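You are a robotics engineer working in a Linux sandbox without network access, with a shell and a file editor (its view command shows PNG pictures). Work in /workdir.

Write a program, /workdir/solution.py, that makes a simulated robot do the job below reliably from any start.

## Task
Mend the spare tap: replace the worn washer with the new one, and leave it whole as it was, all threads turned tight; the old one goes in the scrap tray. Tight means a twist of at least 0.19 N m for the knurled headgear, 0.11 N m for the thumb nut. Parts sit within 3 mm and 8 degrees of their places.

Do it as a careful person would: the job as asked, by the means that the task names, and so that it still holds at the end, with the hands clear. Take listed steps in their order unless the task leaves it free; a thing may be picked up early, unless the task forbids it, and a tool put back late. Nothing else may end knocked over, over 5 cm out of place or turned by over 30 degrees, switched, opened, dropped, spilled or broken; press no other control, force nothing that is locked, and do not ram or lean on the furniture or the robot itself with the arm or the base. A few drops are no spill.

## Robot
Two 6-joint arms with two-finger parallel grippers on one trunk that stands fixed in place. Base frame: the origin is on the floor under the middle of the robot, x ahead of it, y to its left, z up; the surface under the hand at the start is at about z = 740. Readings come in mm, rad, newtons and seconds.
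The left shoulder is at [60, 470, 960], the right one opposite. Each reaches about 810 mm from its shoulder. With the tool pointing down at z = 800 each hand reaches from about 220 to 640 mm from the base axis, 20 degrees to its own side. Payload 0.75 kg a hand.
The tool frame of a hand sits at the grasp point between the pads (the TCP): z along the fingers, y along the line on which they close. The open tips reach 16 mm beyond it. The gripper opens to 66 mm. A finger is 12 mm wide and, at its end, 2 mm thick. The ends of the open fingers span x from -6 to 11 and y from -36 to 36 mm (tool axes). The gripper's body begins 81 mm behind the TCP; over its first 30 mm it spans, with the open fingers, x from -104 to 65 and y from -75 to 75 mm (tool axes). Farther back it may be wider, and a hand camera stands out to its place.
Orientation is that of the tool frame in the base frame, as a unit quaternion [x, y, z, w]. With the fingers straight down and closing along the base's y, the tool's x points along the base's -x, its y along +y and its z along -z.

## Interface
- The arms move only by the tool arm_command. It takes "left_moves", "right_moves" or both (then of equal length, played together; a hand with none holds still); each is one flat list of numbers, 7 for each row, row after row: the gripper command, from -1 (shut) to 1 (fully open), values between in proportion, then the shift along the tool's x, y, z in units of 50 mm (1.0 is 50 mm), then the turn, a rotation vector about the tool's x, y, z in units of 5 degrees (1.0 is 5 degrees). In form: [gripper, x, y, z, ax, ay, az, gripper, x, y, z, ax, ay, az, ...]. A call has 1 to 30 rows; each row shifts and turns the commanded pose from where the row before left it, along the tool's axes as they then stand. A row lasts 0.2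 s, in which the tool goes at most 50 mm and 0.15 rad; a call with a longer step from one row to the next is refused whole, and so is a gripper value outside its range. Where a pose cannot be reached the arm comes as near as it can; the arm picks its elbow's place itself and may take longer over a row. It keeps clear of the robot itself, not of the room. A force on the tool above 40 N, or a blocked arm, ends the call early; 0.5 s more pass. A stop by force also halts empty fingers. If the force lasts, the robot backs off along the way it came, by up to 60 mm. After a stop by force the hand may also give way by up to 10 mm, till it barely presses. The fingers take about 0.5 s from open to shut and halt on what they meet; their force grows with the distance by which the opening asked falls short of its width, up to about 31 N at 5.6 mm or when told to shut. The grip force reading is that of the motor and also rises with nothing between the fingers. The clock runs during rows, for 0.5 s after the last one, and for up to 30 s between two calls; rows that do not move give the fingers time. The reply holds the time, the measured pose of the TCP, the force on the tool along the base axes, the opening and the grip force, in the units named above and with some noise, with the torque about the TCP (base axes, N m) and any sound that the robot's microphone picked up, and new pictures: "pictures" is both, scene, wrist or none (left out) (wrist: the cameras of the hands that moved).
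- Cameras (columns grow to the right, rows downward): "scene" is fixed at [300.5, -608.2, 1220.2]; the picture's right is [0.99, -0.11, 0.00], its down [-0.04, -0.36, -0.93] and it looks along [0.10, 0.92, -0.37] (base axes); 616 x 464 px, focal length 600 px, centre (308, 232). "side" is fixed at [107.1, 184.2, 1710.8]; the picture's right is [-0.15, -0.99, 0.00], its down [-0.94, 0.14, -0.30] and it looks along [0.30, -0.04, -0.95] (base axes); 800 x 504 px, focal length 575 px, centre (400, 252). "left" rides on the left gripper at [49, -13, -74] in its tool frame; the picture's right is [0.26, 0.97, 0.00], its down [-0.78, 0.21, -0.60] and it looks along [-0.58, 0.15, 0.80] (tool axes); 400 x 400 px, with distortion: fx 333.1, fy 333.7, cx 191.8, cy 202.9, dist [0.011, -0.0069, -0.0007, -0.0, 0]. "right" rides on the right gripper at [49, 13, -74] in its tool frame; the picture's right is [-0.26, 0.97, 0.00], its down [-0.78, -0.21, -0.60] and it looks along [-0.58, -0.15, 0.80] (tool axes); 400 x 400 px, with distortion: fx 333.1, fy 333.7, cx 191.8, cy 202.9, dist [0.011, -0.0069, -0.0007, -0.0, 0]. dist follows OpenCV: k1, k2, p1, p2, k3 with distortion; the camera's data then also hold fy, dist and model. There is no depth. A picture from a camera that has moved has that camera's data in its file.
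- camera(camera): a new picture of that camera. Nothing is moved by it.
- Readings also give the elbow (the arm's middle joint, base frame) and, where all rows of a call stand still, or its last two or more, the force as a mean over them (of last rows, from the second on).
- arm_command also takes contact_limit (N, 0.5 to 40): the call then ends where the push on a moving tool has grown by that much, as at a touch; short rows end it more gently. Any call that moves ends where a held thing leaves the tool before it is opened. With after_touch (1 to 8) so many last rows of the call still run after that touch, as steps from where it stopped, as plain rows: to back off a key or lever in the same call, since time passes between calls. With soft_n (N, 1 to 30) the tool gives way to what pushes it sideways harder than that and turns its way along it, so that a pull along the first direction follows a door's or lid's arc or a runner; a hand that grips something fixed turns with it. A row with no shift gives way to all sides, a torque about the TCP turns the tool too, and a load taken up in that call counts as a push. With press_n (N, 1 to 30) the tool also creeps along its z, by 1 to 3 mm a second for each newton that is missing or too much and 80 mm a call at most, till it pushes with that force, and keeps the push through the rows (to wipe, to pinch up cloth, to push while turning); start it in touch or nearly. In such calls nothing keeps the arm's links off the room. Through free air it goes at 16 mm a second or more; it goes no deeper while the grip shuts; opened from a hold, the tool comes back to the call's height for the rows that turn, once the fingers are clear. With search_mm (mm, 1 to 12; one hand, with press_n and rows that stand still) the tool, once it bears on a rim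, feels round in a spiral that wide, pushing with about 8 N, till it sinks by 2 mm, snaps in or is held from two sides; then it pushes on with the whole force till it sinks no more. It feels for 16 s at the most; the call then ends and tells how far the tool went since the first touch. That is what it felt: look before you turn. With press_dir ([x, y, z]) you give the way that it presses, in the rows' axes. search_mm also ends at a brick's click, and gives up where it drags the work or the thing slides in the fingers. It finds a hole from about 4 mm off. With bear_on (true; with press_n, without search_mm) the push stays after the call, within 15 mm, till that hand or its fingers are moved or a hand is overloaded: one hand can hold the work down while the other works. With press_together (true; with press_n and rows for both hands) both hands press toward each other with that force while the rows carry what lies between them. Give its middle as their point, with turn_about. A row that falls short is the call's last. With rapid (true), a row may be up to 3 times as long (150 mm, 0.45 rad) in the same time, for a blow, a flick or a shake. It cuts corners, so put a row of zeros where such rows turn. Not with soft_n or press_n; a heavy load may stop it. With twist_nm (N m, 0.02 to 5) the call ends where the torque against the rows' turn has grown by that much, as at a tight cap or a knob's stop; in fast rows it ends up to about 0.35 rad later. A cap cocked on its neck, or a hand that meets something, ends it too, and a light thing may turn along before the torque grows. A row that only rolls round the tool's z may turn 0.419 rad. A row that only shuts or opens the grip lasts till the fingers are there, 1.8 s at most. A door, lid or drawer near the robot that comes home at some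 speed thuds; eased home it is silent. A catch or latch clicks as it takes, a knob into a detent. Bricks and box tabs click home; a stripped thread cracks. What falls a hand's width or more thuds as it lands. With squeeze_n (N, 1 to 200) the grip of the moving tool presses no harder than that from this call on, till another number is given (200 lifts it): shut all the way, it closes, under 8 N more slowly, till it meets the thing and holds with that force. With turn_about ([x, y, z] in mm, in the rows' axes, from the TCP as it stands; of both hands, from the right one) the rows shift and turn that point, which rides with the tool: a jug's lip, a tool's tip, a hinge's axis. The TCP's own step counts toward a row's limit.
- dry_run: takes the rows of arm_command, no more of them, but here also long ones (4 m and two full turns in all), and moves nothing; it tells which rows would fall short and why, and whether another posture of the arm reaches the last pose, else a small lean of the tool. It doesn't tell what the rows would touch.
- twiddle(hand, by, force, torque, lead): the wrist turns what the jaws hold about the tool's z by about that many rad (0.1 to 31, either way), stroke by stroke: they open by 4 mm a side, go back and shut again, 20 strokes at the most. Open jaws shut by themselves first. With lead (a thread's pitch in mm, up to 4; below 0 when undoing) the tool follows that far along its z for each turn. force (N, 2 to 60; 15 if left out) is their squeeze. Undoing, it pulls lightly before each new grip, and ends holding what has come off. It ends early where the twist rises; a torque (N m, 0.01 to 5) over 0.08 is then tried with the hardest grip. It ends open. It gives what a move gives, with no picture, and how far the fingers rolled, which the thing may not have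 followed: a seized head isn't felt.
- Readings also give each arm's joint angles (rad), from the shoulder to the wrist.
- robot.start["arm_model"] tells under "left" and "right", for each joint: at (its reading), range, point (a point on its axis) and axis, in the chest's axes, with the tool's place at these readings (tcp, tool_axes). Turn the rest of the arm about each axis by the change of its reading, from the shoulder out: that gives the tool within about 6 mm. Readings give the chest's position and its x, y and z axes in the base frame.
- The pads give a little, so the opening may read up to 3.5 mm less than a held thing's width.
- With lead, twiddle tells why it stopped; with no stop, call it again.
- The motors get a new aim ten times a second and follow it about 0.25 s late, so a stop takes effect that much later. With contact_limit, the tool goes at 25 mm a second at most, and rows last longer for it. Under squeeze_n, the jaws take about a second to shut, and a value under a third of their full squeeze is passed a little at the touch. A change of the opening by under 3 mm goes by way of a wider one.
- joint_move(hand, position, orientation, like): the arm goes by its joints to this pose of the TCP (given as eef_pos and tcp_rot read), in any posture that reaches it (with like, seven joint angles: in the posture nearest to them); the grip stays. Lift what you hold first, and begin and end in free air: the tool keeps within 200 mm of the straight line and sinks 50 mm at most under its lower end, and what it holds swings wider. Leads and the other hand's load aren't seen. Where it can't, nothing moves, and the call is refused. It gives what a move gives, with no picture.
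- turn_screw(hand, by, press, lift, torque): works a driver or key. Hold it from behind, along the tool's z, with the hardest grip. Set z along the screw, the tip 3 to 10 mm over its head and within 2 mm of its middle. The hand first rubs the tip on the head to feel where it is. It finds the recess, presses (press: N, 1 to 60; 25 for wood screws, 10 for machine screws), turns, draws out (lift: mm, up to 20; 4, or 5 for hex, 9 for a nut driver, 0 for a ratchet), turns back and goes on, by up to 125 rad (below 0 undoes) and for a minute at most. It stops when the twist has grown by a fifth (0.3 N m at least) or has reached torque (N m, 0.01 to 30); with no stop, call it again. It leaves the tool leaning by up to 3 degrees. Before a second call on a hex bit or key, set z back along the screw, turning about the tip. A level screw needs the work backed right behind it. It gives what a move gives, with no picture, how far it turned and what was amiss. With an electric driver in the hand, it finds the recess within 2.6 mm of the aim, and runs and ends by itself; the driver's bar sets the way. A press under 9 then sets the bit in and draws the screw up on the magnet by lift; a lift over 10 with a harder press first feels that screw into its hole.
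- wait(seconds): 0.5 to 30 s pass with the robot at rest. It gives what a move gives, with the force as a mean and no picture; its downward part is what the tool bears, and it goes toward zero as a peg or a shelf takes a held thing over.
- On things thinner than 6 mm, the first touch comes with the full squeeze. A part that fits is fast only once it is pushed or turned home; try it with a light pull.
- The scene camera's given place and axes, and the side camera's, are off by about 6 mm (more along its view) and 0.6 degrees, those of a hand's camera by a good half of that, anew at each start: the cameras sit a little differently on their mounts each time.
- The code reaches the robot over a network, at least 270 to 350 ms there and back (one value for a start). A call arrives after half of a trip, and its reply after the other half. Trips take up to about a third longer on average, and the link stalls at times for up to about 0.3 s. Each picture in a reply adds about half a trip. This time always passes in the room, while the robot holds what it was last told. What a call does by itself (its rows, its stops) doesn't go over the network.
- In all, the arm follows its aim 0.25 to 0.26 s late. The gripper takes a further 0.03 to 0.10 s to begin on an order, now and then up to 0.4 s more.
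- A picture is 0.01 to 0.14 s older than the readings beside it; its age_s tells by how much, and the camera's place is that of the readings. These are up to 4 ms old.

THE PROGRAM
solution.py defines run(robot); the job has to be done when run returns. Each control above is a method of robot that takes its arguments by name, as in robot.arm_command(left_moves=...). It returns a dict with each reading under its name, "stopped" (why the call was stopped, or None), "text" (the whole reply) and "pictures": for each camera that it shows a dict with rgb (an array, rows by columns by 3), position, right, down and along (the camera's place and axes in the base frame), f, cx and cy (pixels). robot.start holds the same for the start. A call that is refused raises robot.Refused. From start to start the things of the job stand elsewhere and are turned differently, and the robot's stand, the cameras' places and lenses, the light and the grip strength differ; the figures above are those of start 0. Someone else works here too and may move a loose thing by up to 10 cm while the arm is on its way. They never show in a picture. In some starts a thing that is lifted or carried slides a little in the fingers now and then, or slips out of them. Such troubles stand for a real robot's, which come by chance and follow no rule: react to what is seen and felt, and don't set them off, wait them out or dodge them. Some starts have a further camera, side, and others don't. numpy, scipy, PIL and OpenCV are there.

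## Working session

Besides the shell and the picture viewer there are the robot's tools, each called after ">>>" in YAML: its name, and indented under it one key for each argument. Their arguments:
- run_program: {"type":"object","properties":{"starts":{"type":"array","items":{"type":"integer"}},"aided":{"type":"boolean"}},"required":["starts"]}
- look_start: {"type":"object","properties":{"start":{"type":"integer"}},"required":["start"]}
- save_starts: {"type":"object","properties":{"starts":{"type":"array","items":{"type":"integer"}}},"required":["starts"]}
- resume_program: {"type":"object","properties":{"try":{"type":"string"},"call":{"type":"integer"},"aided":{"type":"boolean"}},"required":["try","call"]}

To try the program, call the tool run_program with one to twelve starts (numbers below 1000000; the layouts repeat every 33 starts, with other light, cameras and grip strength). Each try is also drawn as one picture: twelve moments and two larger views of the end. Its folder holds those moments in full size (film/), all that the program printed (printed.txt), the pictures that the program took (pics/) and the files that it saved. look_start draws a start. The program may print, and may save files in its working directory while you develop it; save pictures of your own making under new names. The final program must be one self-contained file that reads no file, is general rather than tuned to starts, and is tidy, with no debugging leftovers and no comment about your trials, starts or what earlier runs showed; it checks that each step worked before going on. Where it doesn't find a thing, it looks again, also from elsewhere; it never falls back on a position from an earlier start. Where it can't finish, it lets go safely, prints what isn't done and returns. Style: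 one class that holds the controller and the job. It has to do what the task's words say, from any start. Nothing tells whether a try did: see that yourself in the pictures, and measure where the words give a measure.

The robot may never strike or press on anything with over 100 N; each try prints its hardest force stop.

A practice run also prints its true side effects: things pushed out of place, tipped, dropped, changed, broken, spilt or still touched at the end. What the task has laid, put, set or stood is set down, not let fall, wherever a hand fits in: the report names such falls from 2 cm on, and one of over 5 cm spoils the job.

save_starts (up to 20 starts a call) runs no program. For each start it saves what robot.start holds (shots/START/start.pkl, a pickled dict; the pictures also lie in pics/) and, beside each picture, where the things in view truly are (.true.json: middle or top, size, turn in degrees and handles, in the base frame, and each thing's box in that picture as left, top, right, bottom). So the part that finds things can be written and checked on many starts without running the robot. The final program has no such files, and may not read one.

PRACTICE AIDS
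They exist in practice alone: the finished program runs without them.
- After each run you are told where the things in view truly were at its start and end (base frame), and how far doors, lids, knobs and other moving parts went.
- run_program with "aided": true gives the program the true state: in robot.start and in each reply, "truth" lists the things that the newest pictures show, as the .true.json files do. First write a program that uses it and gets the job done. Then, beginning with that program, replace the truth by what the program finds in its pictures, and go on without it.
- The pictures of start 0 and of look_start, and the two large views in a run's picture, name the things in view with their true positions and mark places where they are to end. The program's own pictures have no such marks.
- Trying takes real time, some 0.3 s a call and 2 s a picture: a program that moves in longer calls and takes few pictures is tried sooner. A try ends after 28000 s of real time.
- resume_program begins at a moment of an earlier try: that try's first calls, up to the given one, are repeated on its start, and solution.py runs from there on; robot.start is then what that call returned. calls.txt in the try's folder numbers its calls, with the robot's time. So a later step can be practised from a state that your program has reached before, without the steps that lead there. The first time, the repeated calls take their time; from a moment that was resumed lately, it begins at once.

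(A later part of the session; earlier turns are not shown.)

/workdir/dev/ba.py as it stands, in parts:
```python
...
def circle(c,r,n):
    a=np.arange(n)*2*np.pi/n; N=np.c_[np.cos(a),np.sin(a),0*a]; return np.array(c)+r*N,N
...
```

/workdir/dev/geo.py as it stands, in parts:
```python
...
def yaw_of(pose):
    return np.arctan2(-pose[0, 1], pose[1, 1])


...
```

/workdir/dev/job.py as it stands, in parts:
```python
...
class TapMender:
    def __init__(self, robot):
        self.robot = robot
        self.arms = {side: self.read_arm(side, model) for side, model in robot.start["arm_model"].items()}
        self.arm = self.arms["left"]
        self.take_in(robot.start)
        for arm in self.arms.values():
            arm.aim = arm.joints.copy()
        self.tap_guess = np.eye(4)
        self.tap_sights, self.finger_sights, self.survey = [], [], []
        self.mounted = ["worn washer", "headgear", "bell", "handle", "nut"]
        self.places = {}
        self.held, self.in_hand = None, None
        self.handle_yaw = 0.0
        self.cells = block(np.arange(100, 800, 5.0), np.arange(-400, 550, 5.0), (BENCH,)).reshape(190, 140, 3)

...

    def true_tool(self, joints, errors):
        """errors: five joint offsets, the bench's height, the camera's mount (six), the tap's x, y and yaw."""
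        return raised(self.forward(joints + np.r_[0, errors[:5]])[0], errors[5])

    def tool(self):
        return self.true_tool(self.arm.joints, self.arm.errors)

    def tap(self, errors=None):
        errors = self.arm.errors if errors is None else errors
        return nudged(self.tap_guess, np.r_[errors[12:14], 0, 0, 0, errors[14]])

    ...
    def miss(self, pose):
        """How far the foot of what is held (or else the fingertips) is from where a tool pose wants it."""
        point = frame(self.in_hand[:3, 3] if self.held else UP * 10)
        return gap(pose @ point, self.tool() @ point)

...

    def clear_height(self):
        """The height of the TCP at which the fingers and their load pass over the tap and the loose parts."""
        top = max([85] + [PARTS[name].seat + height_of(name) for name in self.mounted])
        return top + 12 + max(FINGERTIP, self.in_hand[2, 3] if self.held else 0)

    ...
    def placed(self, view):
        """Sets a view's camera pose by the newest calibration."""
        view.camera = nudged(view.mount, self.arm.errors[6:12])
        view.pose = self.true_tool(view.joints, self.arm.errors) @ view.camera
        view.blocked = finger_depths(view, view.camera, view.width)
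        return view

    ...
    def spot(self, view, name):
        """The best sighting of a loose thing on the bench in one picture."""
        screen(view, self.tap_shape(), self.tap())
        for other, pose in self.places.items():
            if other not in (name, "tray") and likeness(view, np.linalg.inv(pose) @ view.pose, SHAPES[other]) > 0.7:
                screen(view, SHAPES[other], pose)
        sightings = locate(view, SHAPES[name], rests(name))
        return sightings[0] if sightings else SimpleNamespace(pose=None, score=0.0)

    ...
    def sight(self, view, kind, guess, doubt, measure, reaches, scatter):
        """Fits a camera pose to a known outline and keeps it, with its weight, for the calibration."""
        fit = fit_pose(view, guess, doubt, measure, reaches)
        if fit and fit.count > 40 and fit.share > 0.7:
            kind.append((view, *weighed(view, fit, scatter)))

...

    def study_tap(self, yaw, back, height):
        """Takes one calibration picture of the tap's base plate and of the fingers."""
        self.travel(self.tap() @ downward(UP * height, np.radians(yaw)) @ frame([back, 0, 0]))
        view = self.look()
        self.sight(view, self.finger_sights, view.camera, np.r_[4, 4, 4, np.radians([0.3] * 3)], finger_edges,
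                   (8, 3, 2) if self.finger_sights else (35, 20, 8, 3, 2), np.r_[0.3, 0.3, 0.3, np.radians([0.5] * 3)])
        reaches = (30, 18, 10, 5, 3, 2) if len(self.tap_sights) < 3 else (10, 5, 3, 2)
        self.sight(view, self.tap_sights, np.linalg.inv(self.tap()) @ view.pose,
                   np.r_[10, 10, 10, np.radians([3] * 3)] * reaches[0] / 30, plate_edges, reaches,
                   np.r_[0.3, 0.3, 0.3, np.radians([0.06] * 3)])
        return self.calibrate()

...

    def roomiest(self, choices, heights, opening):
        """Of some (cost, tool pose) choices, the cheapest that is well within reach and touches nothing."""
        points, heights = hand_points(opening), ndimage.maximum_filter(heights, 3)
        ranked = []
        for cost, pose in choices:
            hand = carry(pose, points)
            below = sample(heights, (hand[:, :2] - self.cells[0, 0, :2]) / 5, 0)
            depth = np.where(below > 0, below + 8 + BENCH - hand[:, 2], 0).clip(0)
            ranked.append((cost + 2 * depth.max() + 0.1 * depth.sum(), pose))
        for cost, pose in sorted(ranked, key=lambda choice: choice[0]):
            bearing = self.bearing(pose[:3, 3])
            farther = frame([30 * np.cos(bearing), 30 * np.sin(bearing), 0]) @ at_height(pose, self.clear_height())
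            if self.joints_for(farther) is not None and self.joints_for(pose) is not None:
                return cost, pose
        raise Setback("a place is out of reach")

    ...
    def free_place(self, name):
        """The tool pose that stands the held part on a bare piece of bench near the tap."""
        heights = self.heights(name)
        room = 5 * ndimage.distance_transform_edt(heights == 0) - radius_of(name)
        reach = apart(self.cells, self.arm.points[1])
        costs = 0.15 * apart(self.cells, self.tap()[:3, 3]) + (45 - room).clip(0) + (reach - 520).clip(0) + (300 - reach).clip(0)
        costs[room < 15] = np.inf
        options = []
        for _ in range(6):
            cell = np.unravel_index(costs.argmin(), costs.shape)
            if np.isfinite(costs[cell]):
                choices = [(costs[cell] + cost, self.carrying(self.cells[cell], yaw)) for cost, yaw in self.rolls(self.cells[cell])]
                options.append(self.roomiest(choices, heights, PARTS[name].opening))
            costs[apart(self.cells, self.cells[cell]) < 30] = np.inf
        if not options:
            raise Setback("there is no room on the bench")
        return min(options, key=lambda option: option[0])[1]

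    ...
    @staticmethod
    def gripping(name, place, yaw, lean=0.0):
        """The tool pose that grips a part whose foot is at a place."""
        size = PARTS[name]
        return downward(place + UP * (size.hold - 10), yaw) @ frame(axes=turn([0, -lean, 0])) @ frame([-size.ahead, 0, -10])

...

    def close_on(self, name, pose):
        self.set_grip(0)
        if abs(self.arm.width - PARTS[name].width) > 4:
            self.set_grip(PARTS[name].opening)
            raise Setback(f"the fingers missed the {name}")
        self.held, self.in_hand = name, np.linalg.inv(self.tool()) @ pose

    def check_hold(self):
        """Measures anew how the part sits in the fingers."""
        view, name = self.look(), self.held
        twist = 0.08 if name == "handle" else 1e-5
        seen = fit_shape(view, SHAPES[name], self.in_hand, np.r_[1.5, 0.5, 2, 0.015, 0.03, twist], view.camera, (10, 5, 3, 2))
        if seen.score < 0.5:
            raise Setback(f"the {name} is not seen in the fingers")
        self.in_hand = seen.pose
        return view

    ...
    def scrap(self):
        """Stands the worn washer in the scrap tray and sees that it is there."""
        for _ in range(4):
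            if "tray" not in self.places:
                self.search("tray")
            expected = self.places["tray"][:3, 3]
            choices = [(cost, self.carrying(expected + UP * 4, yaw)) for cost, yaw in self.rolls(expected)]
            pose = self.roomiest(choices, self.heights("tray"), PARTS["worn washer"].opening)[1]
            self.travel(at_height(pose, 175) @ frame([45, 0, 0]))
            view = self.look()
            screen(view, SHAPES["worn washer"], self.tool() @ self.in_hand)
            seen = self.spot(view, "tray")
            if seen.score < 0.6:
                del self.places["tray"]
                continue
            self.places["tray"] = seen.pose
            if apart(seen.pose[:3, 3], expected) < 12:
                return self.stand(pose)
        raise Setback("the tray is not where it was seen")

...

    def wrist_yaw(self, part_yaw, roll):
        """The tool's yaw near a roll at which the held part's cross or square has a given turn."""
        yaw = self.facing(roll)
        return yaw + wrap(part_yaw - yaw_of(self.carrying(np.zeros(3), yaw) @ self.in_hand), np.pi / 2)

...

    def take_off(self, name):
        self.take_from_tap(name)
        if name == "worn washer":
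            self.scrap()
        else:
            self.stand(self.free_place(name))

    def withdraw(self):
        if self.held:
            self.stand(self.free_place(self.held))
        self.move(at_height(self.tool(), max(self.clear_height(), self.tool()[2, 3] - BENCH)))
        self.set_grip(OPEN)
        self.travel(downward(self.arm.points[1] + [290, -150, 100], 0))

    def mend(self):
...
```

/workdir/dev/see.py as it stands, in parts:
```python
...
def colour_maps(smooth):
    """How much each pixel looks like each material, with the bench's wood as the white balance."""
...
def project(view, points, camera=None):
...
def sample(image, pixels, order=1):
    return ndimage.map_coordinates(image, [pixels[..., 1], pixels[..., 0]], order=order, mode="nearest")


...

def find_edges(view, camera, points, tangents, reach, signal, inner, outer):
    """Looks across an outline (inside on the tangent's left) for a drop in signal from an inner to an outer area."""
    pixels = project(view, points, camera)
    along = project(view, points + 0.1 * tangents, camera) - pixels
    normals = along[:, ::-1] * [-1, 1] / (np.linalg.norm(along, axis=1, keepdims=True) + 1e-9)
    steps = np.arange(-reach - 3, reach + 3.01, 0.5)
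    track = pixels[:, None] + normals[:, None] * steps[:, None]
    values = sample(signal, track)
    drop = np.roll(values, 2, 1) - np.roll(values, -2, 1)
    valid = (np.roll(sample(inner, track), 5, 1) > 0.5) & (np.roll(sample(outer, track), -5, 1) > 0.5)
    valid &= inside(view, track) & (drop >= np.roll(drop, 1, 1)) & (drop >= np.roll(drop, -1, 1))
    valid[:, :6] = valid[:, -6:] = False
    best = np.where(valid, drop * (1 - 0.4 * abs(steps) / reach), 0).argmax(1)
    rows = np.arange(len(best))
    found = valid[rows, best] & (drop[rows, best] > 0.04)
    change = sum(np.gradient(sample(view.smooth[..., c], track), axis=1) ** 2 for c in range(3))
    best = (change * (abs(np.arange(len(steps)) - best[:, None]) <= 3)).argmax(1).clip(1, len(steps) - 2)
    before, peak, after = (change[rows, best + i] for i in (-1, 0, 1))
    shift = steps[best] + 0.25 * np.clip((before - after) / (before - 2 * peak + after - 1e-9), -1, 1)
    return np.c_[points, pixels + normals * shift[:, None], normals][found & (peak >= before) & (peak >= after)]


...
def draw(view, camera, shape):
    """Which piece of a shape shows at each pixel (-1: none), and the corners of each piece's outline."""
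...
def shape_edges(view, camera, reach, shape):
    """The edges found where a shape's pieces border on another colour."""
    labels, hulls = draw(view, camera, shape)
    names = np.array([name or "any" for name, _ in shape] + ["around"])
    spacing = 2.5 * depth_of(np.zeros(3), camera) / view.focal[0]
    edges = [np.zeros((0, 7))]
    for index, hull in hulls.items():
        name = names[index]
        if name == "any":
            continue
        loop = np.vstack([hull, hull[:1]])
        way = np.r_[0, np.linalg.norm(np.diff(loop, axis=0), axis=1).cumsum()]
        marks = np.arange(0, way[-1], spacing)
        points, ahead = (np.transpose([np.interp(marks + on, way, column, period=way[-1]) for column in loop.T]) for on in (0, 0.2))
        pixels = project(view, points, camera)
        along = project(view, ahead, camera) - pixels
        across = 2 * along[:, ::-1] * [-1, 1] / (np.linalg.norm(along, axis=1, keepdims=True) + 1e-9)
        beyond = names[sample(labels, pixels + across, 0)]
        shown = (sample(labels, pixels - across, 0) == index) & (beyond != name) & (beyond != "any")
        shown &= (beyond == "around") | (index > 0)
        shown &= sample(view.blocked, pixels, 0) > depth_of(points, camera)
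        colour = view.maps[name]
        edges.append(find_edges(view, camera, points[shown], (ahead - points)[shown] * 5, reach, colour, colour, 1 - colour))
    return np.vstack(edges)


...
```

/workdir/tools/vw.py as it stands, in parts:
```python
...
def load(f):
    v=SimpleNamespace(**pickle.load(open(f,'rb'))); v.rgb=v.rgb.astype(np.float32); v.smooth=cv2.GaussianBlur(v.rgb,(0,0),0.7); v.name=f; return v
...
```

```bash
cd /workdir && cat tmp/b.py tools/vw.py dev/dbg.py solution.py; grep -n "def find_edges" -A28 dev/core_old.py; grep -n "def plate_edges" -A45 dev/core_old.py
```

```text
import sys,time,pickle; sys.path.insert(0,'/workdir/tools')
from vw import *
from job import *
import core_old
class R: start=pickle.load(open('shots/1/start.pkl','rb'))
e=TapMender(R); print(e.arm.limits.T, e.arm.points[1], e.arm.axes[5]@e.arm.tool[:3,2])
for p in (downward([336,100,900],0),downward([336,100,900],1),downward([416,-70,800],-1)@frame(axes=turn([0,-.4,0])),downward([250,300,760],-2)): print(e.joints_for(p))
e.arm=e.arms['right']; print(e.joints_for(downward(e.arm.points[1]+[190,70,140],0.3)),e.arm.joints); e.arm=e.arms['left']
e.tap_guess=frame([336,100,740])
for f in sorted(glob.glob('runs/011*/v*cal_left.pkl')):
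    v=e.placed(prep(f)); o=prep(f)
    e.sight(v,e.finger_sights,v.camera,np.r_[4,4,4,np.radians([0.3]*3)],finger_edges,(8,3,2) if e.finger_sights else (35,20,8,3,2),np.r_[0.3,0.3,0.3,np.radians([0.5]*3)])
    re=(30,18,10,5,3,2) if len(e.tap_sights)<3 else (10,5,3,2); g=np.linalg.inv(e.tap())@v.pose; d=np.r_[10,10,10,np.radians([3]*3)]*re[0]/30
    ft=fit_pose(v,g,d,plate_edges,re)
    e.sight(v,e.tap_sights,g,d,plate_edges,re,np.r_[0.3,0.3,0.3,np.radians([0.06]*3)])
    r=e.calibrate(); E=e.arm.errors; print(len(e.finger_sights),len(e.tap_sights),ft.count,ft.share.round(2),ft.errors.std().round(2),r.round(2),np.degrees(E[:5]),E[5:9],np.degrees(E[9:12]),E[12:14],np.degrees(E[14:]))
import sys,pickle,glob; sys.path[:0]=['/workdir/dev','/workdir/tools']
import numpy as np, cv2
from types import SimpleNamespace
np.set_printoptions(precision=2,suppress=True,linewidth=200)
def load(f):
    v=SimpleNamespace(**pickle.load(open(f,'rb'))); v.rgb=v.rgb.astype(np.float32); v.smooth=cv2.GaussianBlur(v.rgb,(0,0),0.7); v.name=f; return v
def tr(v,name):
    for t in getattr(v,'tr',None) or []:
        if t['name']==name: return t
def tile(ims,cols,f='/workdir/tmp/a.png'):
    h=max(i.shape[0] for i in ims); w=max(i.shape[1] for i in ims); M=np.zeros((h*((len(ims)+cols-1)//cols),w*cols,3),np.uint8)
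    for k,i in enumerate(ims): M[k//cols*h:k//cols*h+i.shape[0],k%cols*w:k%cols*w+i.shape[1]]=np.clip(i,0,255)
    cv2.imwrite(f,M[...,::-1])
def prep(f):
    import see
    v=load(glob.glob(f)[0] if '*' in f else f); v.maps=see.colour_maps(v.smooth)
    v.cam=np.linalg.inv(v.tool)@v.pose; v.blocked=see.finger_depths(v,v.cam,v.width); return v
def overlay(v,shape,pose,fit=None,k=1,im=None):
    import see
    im=cv2.resize(v.rgb,None,fx=k,fy=k,interpolation=cv2.INTER_CUBIC).clip(0,255).astype(np.uint8) if im is None else im
    if shape is not None:
      cam=np.linalg.inv(pose)@v.pose
      for h in see.draw(v,cam,shape)[1].values():
        cv2.polylines(im,[np.rint(((see.project(v,h,cam)+.5)*k-.5)*16).astype(np.int32)],True,(0,255,255),1,cv2.LINE_AA,4)
    if fit is not None:
        for p in fit.edges[:,3:5]: cv2.circle(im,tuple(np.rint((p+.5)*k-.5).astype(int)),1,(255,0,255),-1)
    return im
import sys, pickle, os, time
from core import *
import core
np.set_printoptions(precision=2, suppress=True, linewidth=200)
class Dev(TapMender):
    def __init__(s,robot,state=None):
        s.f=open('log.txt','w'); s.n=0; s.k=0
        if state:
            d=pickle.load(open(state,'rb')); s.__dict__.update(d); s.robot=robot; s.resumed=True
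        else: super().__init__(robot)
    def say(s,*a): print(f'[{s.n} {s.now["clock"]:.0f}s]',*a,file=s.f,flush=True)
    def call(s,name,**k):
        r=super().call(name,**k); s.n+=1
        if r.get('truth'): s.tr=r['truth']
        ex={a:b for a,b in r.items() if a not in ('text','pictures','truth','clock','taken','chest position','chest axes') and not a.startswith(('left_','right_')) and 'allow a turn' not in a and 'stops so' not in a and b is not None}
        if ex: s.say('  !',name,ex)
        return r
    def mark(s,name):
        pickle.dump({k:v for k,v in s.__dict__.items() if k not in('robot','f')},open(f'state_{name}.pkl','wb')); s.say('MARK',name,s.n)
    def truth(s,name,cam=None):
        if cam: s.call('camera',camera=cam)
        for t in getattr(s,'tr',None) or s.robot.start['truth']:
            if t['name']==name: return t
    def tt(s,name,cam=None):
        t=s.truth(name,cam); return t and (name,t['centre'],t['yaw'],t['tilt'],t['foot_top_z'],t['size'])
    def st(s):
        T=np.linalg.inv(s.tap())@s.tool(); r=s.now
        return f"tcp {T[:3,3]} lean {np.degrees(T[:2,2])} yaw {np.degrees(np.arctan2(-T[1,0],-T[0,0])):.1f} F {r.get('left_mean force',r['left_wrist_force'])} M {r['left_torque']} w {r['left_width']} ff {r['left_finger_force']}"
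    def at(s,z,yaw,x=0,y=0): return downward(s.tap()[:3,3]+[x,y,z],np.radians(yaw))
    def snap(s,name,cam='left'):
        if cam=='left': v=s.look()
        else: v=make_view(s.call('camera',camera=cam)['pictures'][cam])
        v.tap=s.tap(); v.tool=s.tool(); v.tr=getattr(s,'tr',None); s.k+=1
        pickle.dump({k:(x if k!='rgb' else x.astype(np.uint8)) for k,x in vars(v).items() if k!='smooth'},open(f'v{s.k:03d}_{name}_{cam}.pkl','wb')); cv2.imwrite(f'v{s.k:03d}_{name}_{cam}.png',v.rgb[...,::-1].astype(np.uint8))
        return v
    def aided_calib(s):
        c=s.truth('thumb nut')['centre']; s.tap_guess=frame([c[0],c[1],BENCH])
        s.move(downward([287,-200,1100],0),'right')
        s.move(s.at(270,-20))
        for i,(yaw,off,z) in enumerate(((0,30,230),(0,90,140),(0,70,260),(60,20,220),(-60,70,200),(-120,20,220),(-90,110,170),(-45,0,195))):
            if z<190 or s.tool()[2,3]<BENCH+180: 
                s.move(raised(s.at(z,yaw)@frame([off,0,0]),max(0,200-z))) if z<190 else s.move(raised(s.tool(),70))
            s.move(s.at(z,yaw)@frame([off,0,0]),rest=2); v=s.snap('cal')
            a=s.sight_fingers(v); b=s.sight_tap(v,True,(30,18,10,5,3,2) if i<3 else (10,5,3,2)); r=s.calibrate()
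            s.say('cal',a and a.count,b and (b.count,round(b.share,2)),np.degrees(s.errors[:5]),s.errors[5:9],np.degrees(s.errors[9:12]),s.errors[12:14],np.degrees(s.errors[14:]),'rms',np.sqrt(np.mean(r**2)).round(2))
    def observer(s,z=130,dist=260,yaw=60,lean=-45):
        R=downward([0,0,0],np.radians(yaw))[:3,:3]@turn([0,np.radians(lean),0])
        s.move(frame(s.tap()[:3,3]+[0,0,z]-R@(np.array([-0.58,-0.15,0.80])*dist+[49,13,-74]),R),'right')
    def parts(s,names=('thumb nut','cross handle','bell cover','knurled headgear','worn washer','new washer'),cam='right'):
        s.call('camera',camera=cam); c=s.tap()[:3,3]
        return ' | '.join(f"{t['name']} {np.array(t['centre'])-c} y{t['yaw']} t{t['tilt']} z{np.array(t['foot_top_z'])-740}" for n in names for t in s.tr if t['name']==n)
    def roll(s,deg,step=20,rest=0,**o):
        """positive = counter-clockwise from above"""
        n=int(np.ceil(abs(deg)/step)); rows=[np.r_[s.grip['left'],0,0,0,0,0,-deg/n/5] for _ in range(n)]
        ok=s.play(rows+s.still(rest),**o)
        if ok: s.aim['left'][5]+=np.radians(-deg)*s.roll_sign
        return ok
    def strokes(s,deg,up,width=34,**o):
        """open, roll back, shut, roll by deg, rising by up"""
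        n=int(np.ceil(abs(deg)/23.5)); g=2*width/66-1
        rows=[np.r_[g,np.zeros(6)]]+[np.r_[g,0,0,0,0,0,deg/n/5] for _ in range(n)]+[np.r_[-1,np.zeros(6)]]+[np.r_[-1,0,0,0,0,0,-deg/n/5] for _ in range(n)]
        s.grip['left']=-1; return s.play(rows,**o)
    def go(s,z,yaw,x=0,y=0,dx=0,tries=5,lean=0,**k):
        p=s.at(z,yaw,x,y)@frame([0,0,0],turn([0,np.radians(-lean),0]))@frame([-dx,0,0]); s.move(p,**k); n=s.settle(p,tries=tries,along=2.0,tilt=1.2) if tries else None; s.say('go',z,yaw,x,y,n,s.st())
    def lift(s,dz,**k):
        ok=s.move(raised(s.tool(),dz),**k); s.say('lift',dz,ok,s.st())
    def where(s,name,cam='left'):
        t=s.truth(name,cam); c=np.array(t['centre'])-s.tap()[:3,3]+[0.55,2.86,0]; return c[0],c[1]
    def put(s,z,yaw,x,y,width=66):
        s.go(200,yaw,x,y,tries=0); s.go(z+25,yaw,x,y,tries=1); s.go(z,yaw,x,y,tries=0,speed=30); s.set_grip(width); s.say(s.st())
    def press(s,n,rows=3,**o):
        r=s.call('arm_command',left_moves=np.ravel(s.still(rows)).tolist(),press_n=n,**o); s.lose_aim(); s.say('press',n,o,s.st()); return r
import sys; sys.path.insert(0,'/workdir/dev')
from dbg import *
def run(robot):
    e=Dev(robot); e.move(downward([250,-400,1100],0),'right',speed=240)
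    v=e.look(); mount=v.mount; sh=e.chain['left'].points[1]
    for az in np.radians([-12,-28,-44,-60,-76]):
        s=np.radians(12); out=np.array([np.cos(az),np.sin(az),0]); along=out*np.sin(s)-UP*np.cos(s); right=np.cross(UP,out)
        cam=frame([*(sh[:2]+390*out[:2]),BENCH+400],np.c_[right,np.cross(along,right),along])
        e.move(cam@np.linalg.inv(mount),speed=240,rest=1); e.snap('survey'); e.say(e.joints['left'])
    e.set_grip(0,3); e.say('ff',e.now['left_finger_force'],e.now['left_width'])
99:def find_edges(view, pose, points, tangents, reach, judge):
100-    """Looks across each piece of outline (its inside lies on the left of the tangent, seen from the camera)."""
101-    pixels = project(view, points, pose)
102-    along = project(view, points + 0.1 * tangents, pose) - pixels
103-    normals = along[:, ::-1] * [-1, 1] / (np.linalg.norm(along, axis=1, keepdims=True) + 1e-9)
104-    steps = np.arange(-reach - 3, reach + 3.01, 0.5)
105-    track = pixels[:, None] + normals[:, None] * steps[:, None]
106-    signal, inner, outer = judge(*colours(view, track))
107-    drop = np.roll(signal, 1, 1) - np.roll(signal, -1, 1)
108-    valid = np.roll(inner, 5, 1) & np.roll(outer, -5, 1) & inside(view, track, 4)
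109-    valid &= (drop >= np.roll(drop, 1, 1)) & (drop >= np.roll(drop, -1, 1))
110-    valid[:, :6] = valid[:, -6:] = False
111-    best = np.where(valid, drop, 0).argmax(1).clip(1, len(steps) - 2)
112-    rows = np.arange(len(best))
113-    before, peak, after = (drop[rows, best + i] for i in (-1, 0, 1))
114-    shift = steps[best] + 0.25 * np.clip((before - after) / (before - 2 * peak + after - 1e-9), -2, 2)
115-    found = valid[rows, best] & (peak > 6)
116-    return SimpleNamespace(points=points[found], pixels=(pixels + normals * shift[:, None])[found],
117-                           normals=normals[found], found=found)
118-
119-
120-def misfit(view, pose, edges):
121-    return ((project(view, edges.points, pose) - edges.pixels) * edges.normals).sum(1)
122-
123-
124-def joined(parts):
125-    return SimpleNamespace(**{k: np.concatenate([getattr(p, k) for p in parts]) for k in vars(parts[0])})
126-
127-
152:def plate_edges(view, camera, reach, with_dot):
153-    """Edges of the blue base plate, its lugs, its screws and the nut's blue dot; camera is in the tap's frame."""
154-    sides = []
155-    for x0, x1, y0, y1, top, skip in ((-30, 95, -44.9, 44.9, 5, None), (18, 42, 45, 67, 3.1, 0), (18, 42, -67, -45, 3.1, 2)):
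156-        corners = np.array([[x0, y0], [x1, y0], [x1, y1], [x0, y1], [x0, y0]], float)
157-        for i in range(4):
158-            a, b = corners[i:i + 2]
159-            facing = (camera[:2, 3] - a) @ [b[1] - a[1], a[0] - b[0]] > 0
160-            height = 1.9 if facing else top
161-            if i != skip:
162-                sides.append(line([*a, height], [*b, height], int(np.linalg.norm(b - a) / 3.3)))
163-    screws = [ring((30, y, 6.4), 4.45, 12) for y in (-57, 57)]
164-    parts = [find_edges(view, camera, *outline(sides), reach, lambda r, g, b: (b - r, is_blue(r, g, b), is_wood(r, g, b))),
165-             find_edges(view, camera, *outline(screws), reach, lambda r, g, b: (r, r > 90, is_blue(r, g, b)))]
166-    if with_dot:
167-        parts.append(find_edges(view, camera, *ring((0, 0, 153), 6, 24), reach,
168-                                lambda r, g, b: (b - r, is_blue(r, g, b), r > 1.05 * b)))
169-    return joined(parts)
170-
171-
172-def finger_outline(width):
173-    pieces = []
174-    for side in (-1, 1):
175-        path = np.array([[12.5, 10.4, -4.7], [8.45, 2, 15.3], [8.45, 0, 15.3], [-1.5, 0, 15.3], [-8.3, 1.8, -4.7]])
176-        path[:, 1] = side * (path[:, 1] + width / 2)
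177-        for i in (0, 2, 3):
178-            pieces.append(line(*path[i:i + 2][::side], 10, 0.15))
179-    return outline(pieces)
180-
181-
182-def finger_edges(view, camera, width, reach):
183-    def judge(r, g, b):
184-        light = np.maximum(r, b)
185-        return -light, light < 70, light > 85
186-    return find_edges(view, camera, *finger_outline(width), reach, judge)
187-
188-
189-def fit_camera(view, guess, measure, reaches, doubt):
190-    """Moves a camera pose until a known outline lies on the edges in its picture."""
191-    pose = guess
192-    for reach in reaches:
193-        edges = measure(pose, reach)
194-        if len(edges.points) < 15:
195-            return None
196-        def residuals(x):
197-            return np.r_[misfit(view, nudged(guess, x * doubt), edges) * 6 / reach, x]
```

View /workdir/start0/pics/000_scene.png

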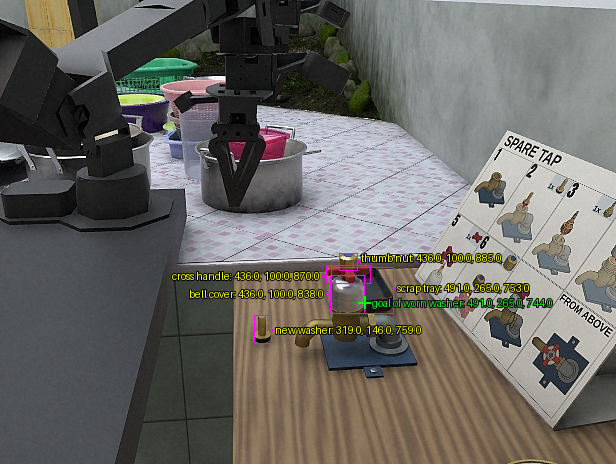

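```bash
cd /workdir && python - <<'E'
import re
s=open('dev/see.py').read()
s=s.replace('''def find_edges(view, camera, points, tangents, reach, signal, inner, outer):
    """Looks across an outline (inside on the tangent's left) for a drop in signal from an inner to an outer area."""''','''def find_edges(view, camera, points, tangents, reach, signal, inner, outer, channels=None):
    """Looks across an outline (inside on the tangent's left) for a drop in signal from an inner to an outer area.
    The edge is then put where the channels (or else the signal) change fastest."""''')
s=s.replace("change = sum(np.gradient(sample(view.smooth[..., c], track), axis=1) ** 2 for c in range(3))","change = sum(np.gradient(sample(channel, track), axis=1) ** 2 for channel in channels or [signal])")
s=s.replace("reach, colour, colour, 1 - colour))","reach,\n                                colour, colour, 1 - colour, cv2.split(view.smooth)))")
open('dev/see.py','w').write(s)
E
python tmp/b.py; grep -h cal runs/011*/log.txt | head -12; grep -n "def is_blue" -B3 -A12 dev/core_old.py; sed -n 189,260p dev/core_old.py
```

```text
[[-3.05 -1.82  0.03 -3.05 -1.83 -3.05]
 [ 3.05  1.22  3.11  3.05  2.2   3.05]] [ 60.09 469.89 960.  ] -0.9999996693457655
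[0.93 0.44 1.5  0.   1.21 0.93]
[0.93 0.44 1.5  0.   1.21 1.93]
[ 0.99  0.99  0.89  0.01  0.86 -0.02]
[ 0.73  0.26  2.47 -0.    0.41 -1.27]
[ 0.35 -0.51  1.92 -0.    1.73  0.05] [1.1  0.57 0.7  0.   1.9  1.09]
0 1 155 1.0 0.18 0.37 [ 0.16  0.1  -1.35 -0.13  0.12] [-2.49  0.02  0.01  0.4 ] [-0.   -0.01 -0.  ] [ 0.67 -0.55] [-3.59]
1 2 146 1.0 0.24 0.39 [-0.34  0.17 -1.3   0.58  4.45] [-3.43 -1.07 -0.07  2.7 ] [ 0.11 -0.06 -0.15] [0.11 3.75] [0.91]
1 3 156 1.0 0.19 0.49 [-0.24  0.32 -1.29  0.33  4.1 ] [-1.98 -1.1  -0.14  2.71] [ 0.12 -0.08 -0.13] [0.4  3.37] [0.54]
2 4 70 1.0 0.16 0.5 [-0.24  0.35 -1.4   0.46  4.15] [-1.7  -1.1  -0.52  2.78] [ 0.3  -0.06 -0.2 ] [0.34 3.63] [0.62]
3 5 112 1.0 0.18 0.49 [-0.04  0.17 -1.36  0.44  4.09] [-1.09 -1.06 -0.46  2.73] [ 0.3  -0.1  -0.24] [0.68 2.86] [0.62]
4 6 71 0.96 0.16 0.49 [-0.1   0.24 -1.36  0.42  3.97] [-1.18 -1.04 -0.38  2.67] [ 0.29 -0.1  -0.28] [0.47 3.08] [0.53]
5 7 111 1.0 0.21 0.47 [-0.06  0.21 -1.35  0.41  3.95] [-0.99 -1.06 -0.37  2.68] [ 0.29 -0.11 -0.29] [0.56 2.94] [0.52]
6 8 107 0.99 0.19 0.45 [-0.06  0.21 -1.35  0.41  3.84] [-1.04 -1.06 -0.34  2.65] [ 0.29 -0.11 -0.33] [0.53 2.91] [0.45]
[4 9s] cal 38 (153, np.float64(1.0)) [ 0.16  0.1  -1.36 -0.13  0.12] [-2.48  0.02  0.01  0.4 ] [-0.   -0.01 -0.  ] [ 0.66 -0.55] [-3.61] rms 0.69
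[7 13s] cal 58 (145, np.float64(1.0)) [-0.33  0.15 -1.33  0.59  4.49] [-3.37 -1.07 -0.04  2.69] [ 0.14 -0.04 -0.15] [0.2  3.81] [0.94] rms 0.27
[10 18s] cal 36 (153, np.float64(1.0)) [-0.23  0.3  -1.29  0.33  4.11] [-1.95 -1.09 -0.12  2.7 ] [ 0.11 -0.08 -0.13] [0.45 3.37] [0.56] rms 0.54
[12 22s] cal 60 (76, np.float64(0.99)) [-0.24  0.35 -1.4   0.46  4.16] [-1.68 -1.09 -0.52  2.77] [ 0.3  -0.07 -0.19] [0.35 3.65] [0.63] rms 0.5
[14 28s] cal 60 (119, np.float64(1.0)) [-0.04  0.17 -1.36  0.44  4.09] [-1.03 -1.05 -0.46  2.73] [ 0.3  -0.1  -0.24] [0.69 2.85] [0.62] rms 0.5
[16 33s] cal 58 (76, np.float64(0.96)) [-0.09  0.24 -1.35  0.42  3.96] [-1.12 -1.02 -0.38  2.66] [ 0.29 -0.11 -0.28] [0.47 3.06] [0.52] rms 0.5
[19 38s] cal 60 (113, np.float64(1.0)) [-0.04  0.18 -1.35  0.42  3.96] [-0.96 -1.04 -0.38  2.68] [ 0.29 -0.11 -0.29] [0.61 2.86] [0.54] rms 0.48
[22 44s] cal 60 (112, np.float64(0.97)) [-0.05  0.19 -1.35  0.42  3.85] [-1.03 -1.04 -0.34  2.65] [ 0.29 -0.12 -0.32] [0.55 2.86] [0.47] rms 0.46
[22 44s] MARK cal 22
141-    return [np.vstack(column) for column in zip(*pieces)]
142-
143-
144:def is_blue(r, g, b):
145-    return (b > 1.25 * r) & (b > 1.08 * g)
146-
147-
148-def is_wood(r, g, b):
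149-    return (r > 1.15 * b) & (r < 2.2 * b) & (g > 0.65 * r)
150-
151-
152-def plate_edges(view, camera, reach, with_dot):
153-    """Edges of the blue base plate, its lugs, its screws and the nut's blue dot; camera is in the tap's frame."""
154-    sides = []
155-    for x0, x1, y0, y1, top, skip in ((-30, 95, -44.9, 44.9, 5, None), (18, 42, 45, 67, 3.1, 0), (18, 42, -67, -45, 3.1, 2)):
156-        corners = np.array([[x0, y0], [x1, y0], [x1, y1], [x0, y1], [x0, y0]], float)
def fit_camera(view, guess, measure, reaches, doubt):
    """Moves a camera pose until a known outline lies on the edges in its picture."""
    pose = guess
    for reach in reaches:
        edges = measure(pose, reach)
        if len(edges.points) < 15:
            return None
        def residuals(x):
            return np.r_[misfit(view, nudged(guess, x * doubt), edges) * 6 / reach, x]
        pose = nudged(guess, least_squares(residuals, gap(pose, guess) / doubt, loss="soft_l1").x * doubt)
    errors = misfit(view, pose, edges)
    good = abs(errors) < 0.8
    edges = SimpleNamespace(points=edges.points[good], pixels=edges.pixels[good], normals=edges.normals[good])
    slopes = np.array([misfit(view, nudged(pose, step), edges) - errors[good] for step in np.diag(doubt * 1e-3)]).T
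    slopes /= doubt * 1e-3
    return SimpleNamespace(pose=pose, count=int(good.sum()), share=good.mean(), information=slopes.T @ slopes / 0.3 ** 2,
                           pull=slopes.T @ errors[good] / 0.3 ** 2, edges=edges)


def weighed(fit, scatter):
    """The fitted pose and a matrix that turns a departure from it into standard deviations."""
    information = fit.information + np.diag(1e-6 / scatter ** 2)
    weight = np.linalg.inv(np.linalg.inv(information) + np.diag(scatter ** 2))
    return nudged(fit.pose, -np.linalg.solve(information + np.diag(1e-4 / scatter ** 2), fit.pull)), np.linalg.cholesky((weight + weight.T) / 2).T


class TapMender:
    def __init__(self, robot):
        self.robot = robot
        self.now = robot.start
        self.chain, self.joints, self.aim, self.slack, self.grip = {}, {}, {}, {}, {}
        for hand, model in robot.start["arm_model"].items():
            chest = frame(robot.start["chest position"], square(robot.start["chest axes"]))
            axes = np.array(model["axis"])[MOVING] @ chest[:3, :3].T
            self.chain[hand] = SimpleNamespace(
                at=np.array(model["at"])[MOVING], limits=np.array(model["range"])[MOVING],
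                points=carry(chest, np.array(model["point"])[MOVING]),
                axes=axes / np.linalg.norm(axes, axis=1, keepdims=True),
                tool=chest @ frame(model["tcp"], square(model["tool_axes"])))
            self.grip[hand] = 1.0
        self.take_in(robot.start)
        for hand in self.chain:
            self.aim[hand], self.slack[hand] = self.joints[hand].copy(), -np.clip(SAG, -PLAY, PLAY)
        self.errors = np.zeros(15)
        self.tap_guess = np.eye(4)
        self.tap_sights, self.finger_sights = [], []
        self.shift = np.zeros(3)

    # ---- kinematics

    def forward(self, joints, hand="left"):
        chain = self.chain[hand]
        pose, axes, points = np.eye(4), [], []
        for axis, point, angle in zip(chain.axes, chain.points, joints - chain.at):
            axes.append(pose[:3, :3] @ axis)
            points.append(carry(pose, point))
            spin = turn(axis * angle)
            pose = pose @ frame(point - spin @ point, spin)
        pose = pose @ chain.tool
        return pose, np.vstack([np.cross(axes, pose[:3, 3] - points).T, np.transpose(axes)])

    def inverse(self, pose, seed, hand="left"):
        joints = np.array(seed, float)
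        for _ in range(60):
            reached, jacobian = self.forward(joints, hand)
            step = np.linalg.lstsq(jacobian, gap(pose, reached), rcond=None)[0]
            joints += step * min(1, 0.3 / (abs(step).max() + 1e-12))
            if abs(step).max() < 1e-6:
                joints[5] = wrap(joints[5])
                return joints
        return None
```

```bash
cd /workdir && sed -i 's/if fit and fit.count > 40 and fit.share > 0.7:/if fit and fit.count > 30 and fit.share > 0.7:/' dev/job.py && cat > dev/dbg2.py <<'E'
import sys, pickle, os, time, traceback, importlib
from job import *
import job, see
np.set_printoptions(precision=2, suppress=True, linewidth=220)
TN={'nut':'thumb nut','handle':'cross handle','bell':'bell cover','headgear':'knurled headgear','worn washer':'worn washer','new washer':'new washer','tray':'scrap tray'}
QUIET={'read_arm','forward','inverse','true_tool','tool','tap','on_axis','bearing','joints_for','call','take_in','rows_to','still','play','drive','miss','clear_height','placed','tap_shape','sight','calibrate','heights','roomiest','rolls','gripping','carrying','facing','wrist_yaw','look','move','trim','travel'}
def short(a,s=None):
    if isinstance(a,np.ndarray) and a.shape==(4,4):
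        o=s.tap()[:3,3] if s is not None and hasattr(s,'tap_guess') else 0
        return f"<{a[:3,3]-o} y{np.degrees(yaw_of(a)):.0f} l{np.degrees(a[:2,2])}>"
    if isinstance(a,SimpleNamespace):
        if hasattr(a,'smooth'): return f'view{getattr(a,"k","")}'
        return '{'+' '.join(f'{k}={short(v,s)}' for k,v in vars(a).items() if k not in('fit','edges','errors'))+'}'
    if isinstance(a,(float,np.floating)): return f'{a:.2f}'
    if isinstance(a,np.ndarray) and a.size>12: return f'arr{a.shape}'
    return str(a)[:90]
class Dev(TapMender):
    def __init__(s,robot,state=None):
        s.f=open('log.txt','w'); s.n=0; s.k=0; s.depth=0; s.t0=robot.start.get('truth'); s.tr=s.t0; s.true_tap=None
        for t in s.t0 or []:
            if t['name']=='bell cover': s.true_tap=np.r_[t['centre'][:2],740]
        if state:
            d=pickle.load(open(state,'rb')); s.__dict__.update(d); s.robot=robot; s.depth=0
            for v in s.survey: s.fill(v)
        else: super().__init__(robot)
        for fn in ('fit_shape',):
            def w(*a,_f=getattr(see,fn),**k):
                r=_f(*a,**k); s.last_fit=(a[1],r,a[4]); 
                if hasattr(a[0],'k'): s.overlay(a[0],a[1],r,a[4])
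                return r
            setattr(job,fn,w)
    def fill(s,v):
        v.smooth=v.smooth.astype(np.float32); v.maps=colour_maps(v.smooth); s.placed(v)
    def overlay(s,v,shape,r,camera):
        k=2; im=cv2.resize(v.smooth,None,fx=k,fy=k,interpolation=cv2.INTER_CUBIC).clip(0,255).astype(np.uint8); cam=np.linalg.inv(r.pose)@camera
        for h in draw(v,cam,shape)[1].values(): cv2.polylines(im,[np.rint(((project(v,h,cam)+.5)*k-.5)*16).astype(np.int32)],True,(0,255,255),1,cv2.LINE_AA,4)
        if r.fit:
            for p in r.fit.edges[:,3:5]: cv2.circle(im,tuple(np.rint((p+.5)*k-.5).astype(int)),1,(255,0,255),-1)
        cv2.putText(im,f'{v.k} {r.score:.2f}',(5,25),0,0.9,(255,255,255),2); cv2.imwrite(f'o{v.k:03d}.jpg',im[...,::-1])
    def say(s,*a): print(f'[{s.n} {s.now["clock"]:.0f}s]' if hasattr(s,'now') else '','  '*s.depth,*a,file=s.f,flush=True)
    def st(s):
        r=s.now; a=s.arm; sd=a.side
        return f"{short(s.tool(),s)} j5 {a.joints[5]:.2f} F{np.array(r.get(sd+'_mean force',r[sd+'_wrist_force']))} Mz {a.torque} w {a.width}"
    def call(s,name,**k):
        r=super().call(name,**k); s.n+=1
        if r.get('truth'): s.tr=r['truth']
        ex={a:b for a,b in r.items() if a not in ('text','pictures','truth','clock','taken','chest position','chest axes') and not a.startswith(('left_','right_')) and 'allow a turn' not in a and 'stops so' not in a and b is not None}
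        if ex: s.say('!!',name,ex)
        return r
    def move(s,pose,*a,**k):
        super().move(pose,*a,**k); m=s.miss(pose); s.say('· move',m[:3],np.degrees(m[3:]),s.st())
    def trim(s,pose,*a,**k):
        r=super().trim(pose,*a,**k); m=s.miss(pose); s.say('· trim',m[:3],np.degrees(m[3:]),s.st()); return r
    def true_parts(s):
        if s.true_tap is None: return ''
        return ' | '.join(f"{n} {np.array(t['centre'][:2])-s.true_tap[:2]} z{t['foot_top_z'][0]-740:.1f} y{t['yaw']} t{t['tilt']}" for n in TN for t in s.tr if t['name']==TN[n] and (n==s.held or n==getattr(s,'topic',None)))
    def look(s):
        v=super().look(); s.k+=1; v.k=s.k
        d={k:x for k,x in vars(v).items() if k not in('smooth','maps','blocked')}
        d.update(smooth=v.smooth.astype(np.float16),tool=s.tool(),tap=s.tap(),tr=s.tr,true_tap=s.true_tap,held=s.held,in_hand=s.in_hand,places=dict(s.places),mounted=list(s.mounted))
        pickle.dump(d,open(f'v{s.k:03d}.pkl','wb')); s.say('· look',s.k,s.true_parts()); return v
    def mark(s,name):
        d={k:v for k,v in s.__dict__.items() if k not in('robot','f','last_fit','tap_sights','finger_sights')}
        d['now']={k:v for k,v in s.now.items() if k!='pictures'}
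        d['survey']=[SimpleNamespace(**{k:(x.astype(np.float16) if k=='smooth' else x) for k,x in vars(v).items() if k not in('maps','blocked')}) for v in s.survey]
        pickle.dump(d,open(f'state_{s.n}.pkl','wb')); s.say('MARK',name,s.n)
def wrapped(name,f):
    def g(s,*a,**k):
        if name in('take_off','put_on','withdraw'): s.mark(f'{name} {a}')
        if a and isinstance(a[0],str) and a[0] in TN: s.topic=a[0]
        t=time.process_time(); s.say('>',name,*[short(x,s) for x in a],*[f'{q}={short(x,s)}' for q,x in k.items()]); s.depth+=1
        try:
            r=f(s,*a,**k)
        except Setback as e:
            s.depth-=1; s.say('X',name,e); raise
        s.depth-=1
        ex=''
        if name in('check_hold','close_on'):
            ih=s.in_hand; ex=f"in_hand {ih[:3,3]} tilt {np.degrees(ih[:2,2])} part {short(s.tool()@ih,s)} w {s.arm.width} "+(f'score {s.last_fit[1].score:.2f}' if name=='check_hold' else '')
        if name=='study_tap': E=s.arm.errors; ex=f"{len(s.tap_sights)} {len(s.finger_sights)} {np.degrees(E[:5])} {E[5:9]} {np.degrees(E[9:12])} tap {s.tap()[:2,3]} {np.degrees(yaw_of(s.tap())):.1f}"
        if name in('roll','set_grip'): ex=s.st()
        if r is not None or ex: s.say('<',name,'' if r is None else short(r,s),ex)
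        return r
    return g
for name,f in list(vars(TapMender).items()):
    if callable(f) and not isinstance(f,staticmethod) and not name.startswith('_') and name not in QUIET: setattr(Dev,name,wrapped(name,f))
def run(robot,state=None):
    e=Dev(robot,state)
    try: e.mend()
    except Exception: e.say(traceback.format_exc()); print(traceback.format_exc()[-600:])
    print('calls',e.n,'looks',e.k,'clock',e.now['clock'])
E
cat > solution.py <<'E'
import sys; sys.path.insert(0,'/workdir/dev')
from dbg2 import run
E
df -h /workdir | tail -1; du -sh runs
```

```text
/dev/vda        252G  2.1G   80G   3% /
443M	runs
```

>>> run_program:
  starts: [0,1,2,3]
  aided: true

```text
start 0: the program ran to its end; ended at 583 s after 254 calls; force stops 1, the hardest at 40 N; side effects: none; picture: runs/028_start0/film.png
truly, at the start (base frame, mm): new washer middle [319.0, 146.0, 759.0], turned -176.0 degrees; bell cover middle [436.0, 100.0, 838.0], turned -90.0 degrees; cross handle middle [436.0, 100.0, 870.0], turned -90.0 degrees; thumb nut middle [436.0, 100.0, 885.0], turned -90.0 degrees; scrap top [491.0, 265.0, 744.0], turned -88.0 degrees; scrap tray middle [491.0, 265.0, 753.0], turned -88.0 degrees; red tin middle [391.0, -235.0, 763.0], turned 0.0 degrees
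truly, at the end (base frame, mm): new washer middle [319.0, 146.0, 759.0], turned -176.0 degrees; bell cover middle [381.0, 307.0, 760.0], turned -72.0 degrees; cross handle middle [374.0, 223.0, 746.0], turned -54.0 degrees; knurled headgear middle [318.0, 275.0, 778.0], turned 7.0 degrees; thumb nut middle [333.0, 30.0, 748.0], turned -136.0 degrees; worn washer middle [436.0, 100.0, 817.0], turned -82.0 degrees; scrap top [491.0, 265.0, 744.0], turned -88.0 degrees; scrap tray middle [491.0, 265.0, 753.0], turned -88.0 degrees; long spoon middle [334.0, -451.0, 757.0], turned -90.0 degrees; spoon rest middle [334.0, -448.0, 748.0], turned -90.0 degrees; rice rack middle [431.0, -375.0, 755.0], turned -90.0 degrees; divider middle [441.0, -541.0, 755.0], turned -30.0 degrees; red tin middle [391.0, -235.0, 763.0], turned 0.0 degrees; tiffin frame middle [546.0, -450.0, 820.0], turned -90.0 degrees
Stopped because the headgear does not come undone. Not done: taking off the headgear, taking off the worn washer, fitting the new washer, fitting the headgear, fitting the bell, fitting the handle, fitting the nut.
calls 254 looks 26 clock 583.2

start 1: the program ran to its end; ended at 700 s after 327 calls; force stops 0; side effects: none; picture: runs/028_start1/film.png
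truly, at the start (base frame, mm): new washer middle [454.0, 12.0, 759.0], turned 89.0 degrees; bell cover middle [336.0, 100.0, 838.0], turned -90.0 degrees; cross handle middle [336.0, 100.0, 870.0], turned -90.0 degrees; thumb nut middle [336.0, 100.0, 885.0], turned -90.0 degrees; scrap top [391.0, 265.0, 744.0], turned -88.0 degrees; scrap tray middle [391.0, 265.0, 753.0], turned -88.0 degrees; red tin middle [291.0, -235.0, 763.0], turned 0.0 degrees; yellow tin middle [471.0, -235.0, 763.0], turned 0.0 degrees; tap leaflet middle [633.0, 81.0, 873.0], turned -101.0 degrees
truly, at the end (base frame, mm): new washer middle [259.0, 171.0, 759.0], turned 28.0 degrees; bell cover middle [275.0, -7.0, 760.0], turned 153.0 degrees; cross handle middle [507.0, 280.0, 746.0], turned -159.0 degrees; knurled headgear middle [492.0, 177.0, 778.0], turned 78.0 degrees; thumb nut middle [291.0, 233.0, 748.0], turned 71.0 degrees; worn washer middle [390.0, 266.0, 763.0], turned -68.0 degrees; scrap top [391.0, 265.0, 744.0], turned -88.0 degrees; scrap tray middle [391.0, 265.0, 753.0], turned -88.0 degrees; long spoon middle [234.0, -451.0, 757.0], turned -90.0 degrees; spoon rest middle [234.0, -448.0, 748.0], turned -90.0 degrees; rice rack middle [331.0, -375.0, 755.0], turned -90.0 degrees; divider middle [341.0, -541.0, 755.0], turned -30.0 degrees; red tin middle [291.0, -235.0, 763.0], turned 0.0 degrees; tiffin frame middle [446.0, -450.0, 820.0], turned -90.0 degrees; tap leaflet middle [633.0, 81.0, 873.0], turned -101.0 degrees; yellow tin middle [471.0, -235.0, 763.0], turned 0.0 degrees
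Stopped because the new washer does not go on. Not done: fitting the new washer, fitting the headgear, fitting the bell, fitting the handle, fitting the nut.
calls 327 looks 41 clock 699.4

start 2: the program ran to its end; ended at 94 s after 42 calls; force stops 0; side effects: none; picture: runs/028_start2/film.png
truly, at the start (base frame, mm): new washer middle [243.0, 176.0, 759.0], turned 13.0 degrees; bell cover middle [336.0, 100.0, 838.0], turned -90.0 degrees; cross handle middle [336.0, 100.0, 870.0], turned -90.0 degrees; thumb nut middle [336.0, 100.0, 885.0], turned -90.0 degrees; scrap top [391.0, 265.0, 744.0], turned -88.0 degrees; scrap tray middle [391.0, 265.0, 753.0], turned -88.0 degrees; red tin middle [291.0, -235.0, 763.0], turned 0.0 degrees; yellow tin middle [471.0, -235.0, 763.0], turned 0.0 degrees; tap leaflet middle [671.0, 48.0, 873.0], turned -89.0 degrees
truly, at the end (base frame, mm): new washer middle [243.0, 176.0, 759.0], turned 13.0 degrees; bell cover middle [336.0, 100.0, 838.0], turned -90.0 degrees; cross handle middle [336.0, 100.0, 870.0], turned -90.0 degrees; thumb nut middle [336.0, 100.0, 885.0], turned -90.0 degrees; scrap top [391.0, 265.0, 744.0], turned -88.0 degrees; scrap tray middle [391.0, 265.0, 753.0], turned -88.0 degrees; long spoon middle [234.0, -451.0, 757.0], turned -90.0 degrees; spoon rest middle [234.0, -448.0, 748.0], turned -90.0 degrees; rice rack middle [331.0, -375.0, 755.0], turned -90.0 degrees; divider middle [341.0, -541.0, 755.0], turned -30.0 degrees; red tin middle [291.0, -235.0, 763.0], turned 0.0 degrees; tiffin frame middle [446.0, -450.0, 820.0], turned -90.0 degrees; yellow tin middle [471.0, -235.0, 763.0], turned 0.0 degrees
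Stopped because the pictures of the tap do not agree. Not done: finding the tap, taking off the nut, taking off the handle, taking off the bell, taking off the headgear, taking off the worn washer, fitting the new washer, fitting the headgear, fitting the bell, fitting the handle, fitting the nut.
calls 42 looks 19 clock 94.0

start 3: the program ran to its end; ended at 1106 s after 522 calls; force stops 0; side effects: none; picture: runs/028_start3/film.png
truly, at the start (base frame, mm): new washer middle [255.0, -15.0, 759.0], turned -128.0 degrees; bell cover middle [336.0, 100.0, 838.0], turned -90.0 degrees; cross handle middle [336.0, 100.0, 870.0], turned -90.0 degrees; thumb nut middle [336.0, 100.0, 885.0], turned -90.0 degrees; scrap top [391.0, 265.0, 744.0], turned -88.0 degrees; scrap tray middle [391.0, 265.0, 753.0], turned -88.0 degrees; red tin middle [291.0, -235.0, 763.0], turned 0.0 degrees; yellow tin middle [471.0, -235.0, 763.0], turned 0.0 degrees
truly, at the end (base frame, mm): new washer middle [337.0, 100.0, 817.0], turned -160.0 degrees; bell cover middle [337.0, 100.0, 838.0], turned -75.0 degrees; cross handle middle [336.0, 100.0, 870.0], turned -90.0 degrees; thumb nut middle [336.0, 100.0, 885.0], turned 81.0 degrees; worn washer middle [395.0, 266.0, 763.0], turned -68.0 degrees; scrap top [393.0, 264.0, 744.0], turned -88.0 degrees; scrap tray middle [393.0, 264.0, 753.0], turned -88.0 degrees; long spoon middle [234.0, -451.0, 757.0], turned -90.0 degrees; spoon rest middle [234.0, -448.0, 748.0], turned -90.0 degrees; rice rack middle [331.0, -375.0, 755.0], turned -90.0 degrees; divider middle [341.0, -541.0, 755.0], turned -30.0 degrees; red tin middle [291.0, -235.0, 763.0], turned 0.0 degrees; tiffin frame middle [446.0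, -450.0, 820.0], turned -90.0 degrees; yellow tin middle [471.0, -235.0, 763.0], turned 0.0 degrees
The tap is mended.
calls 522 looks 61 clock 1105.5
```

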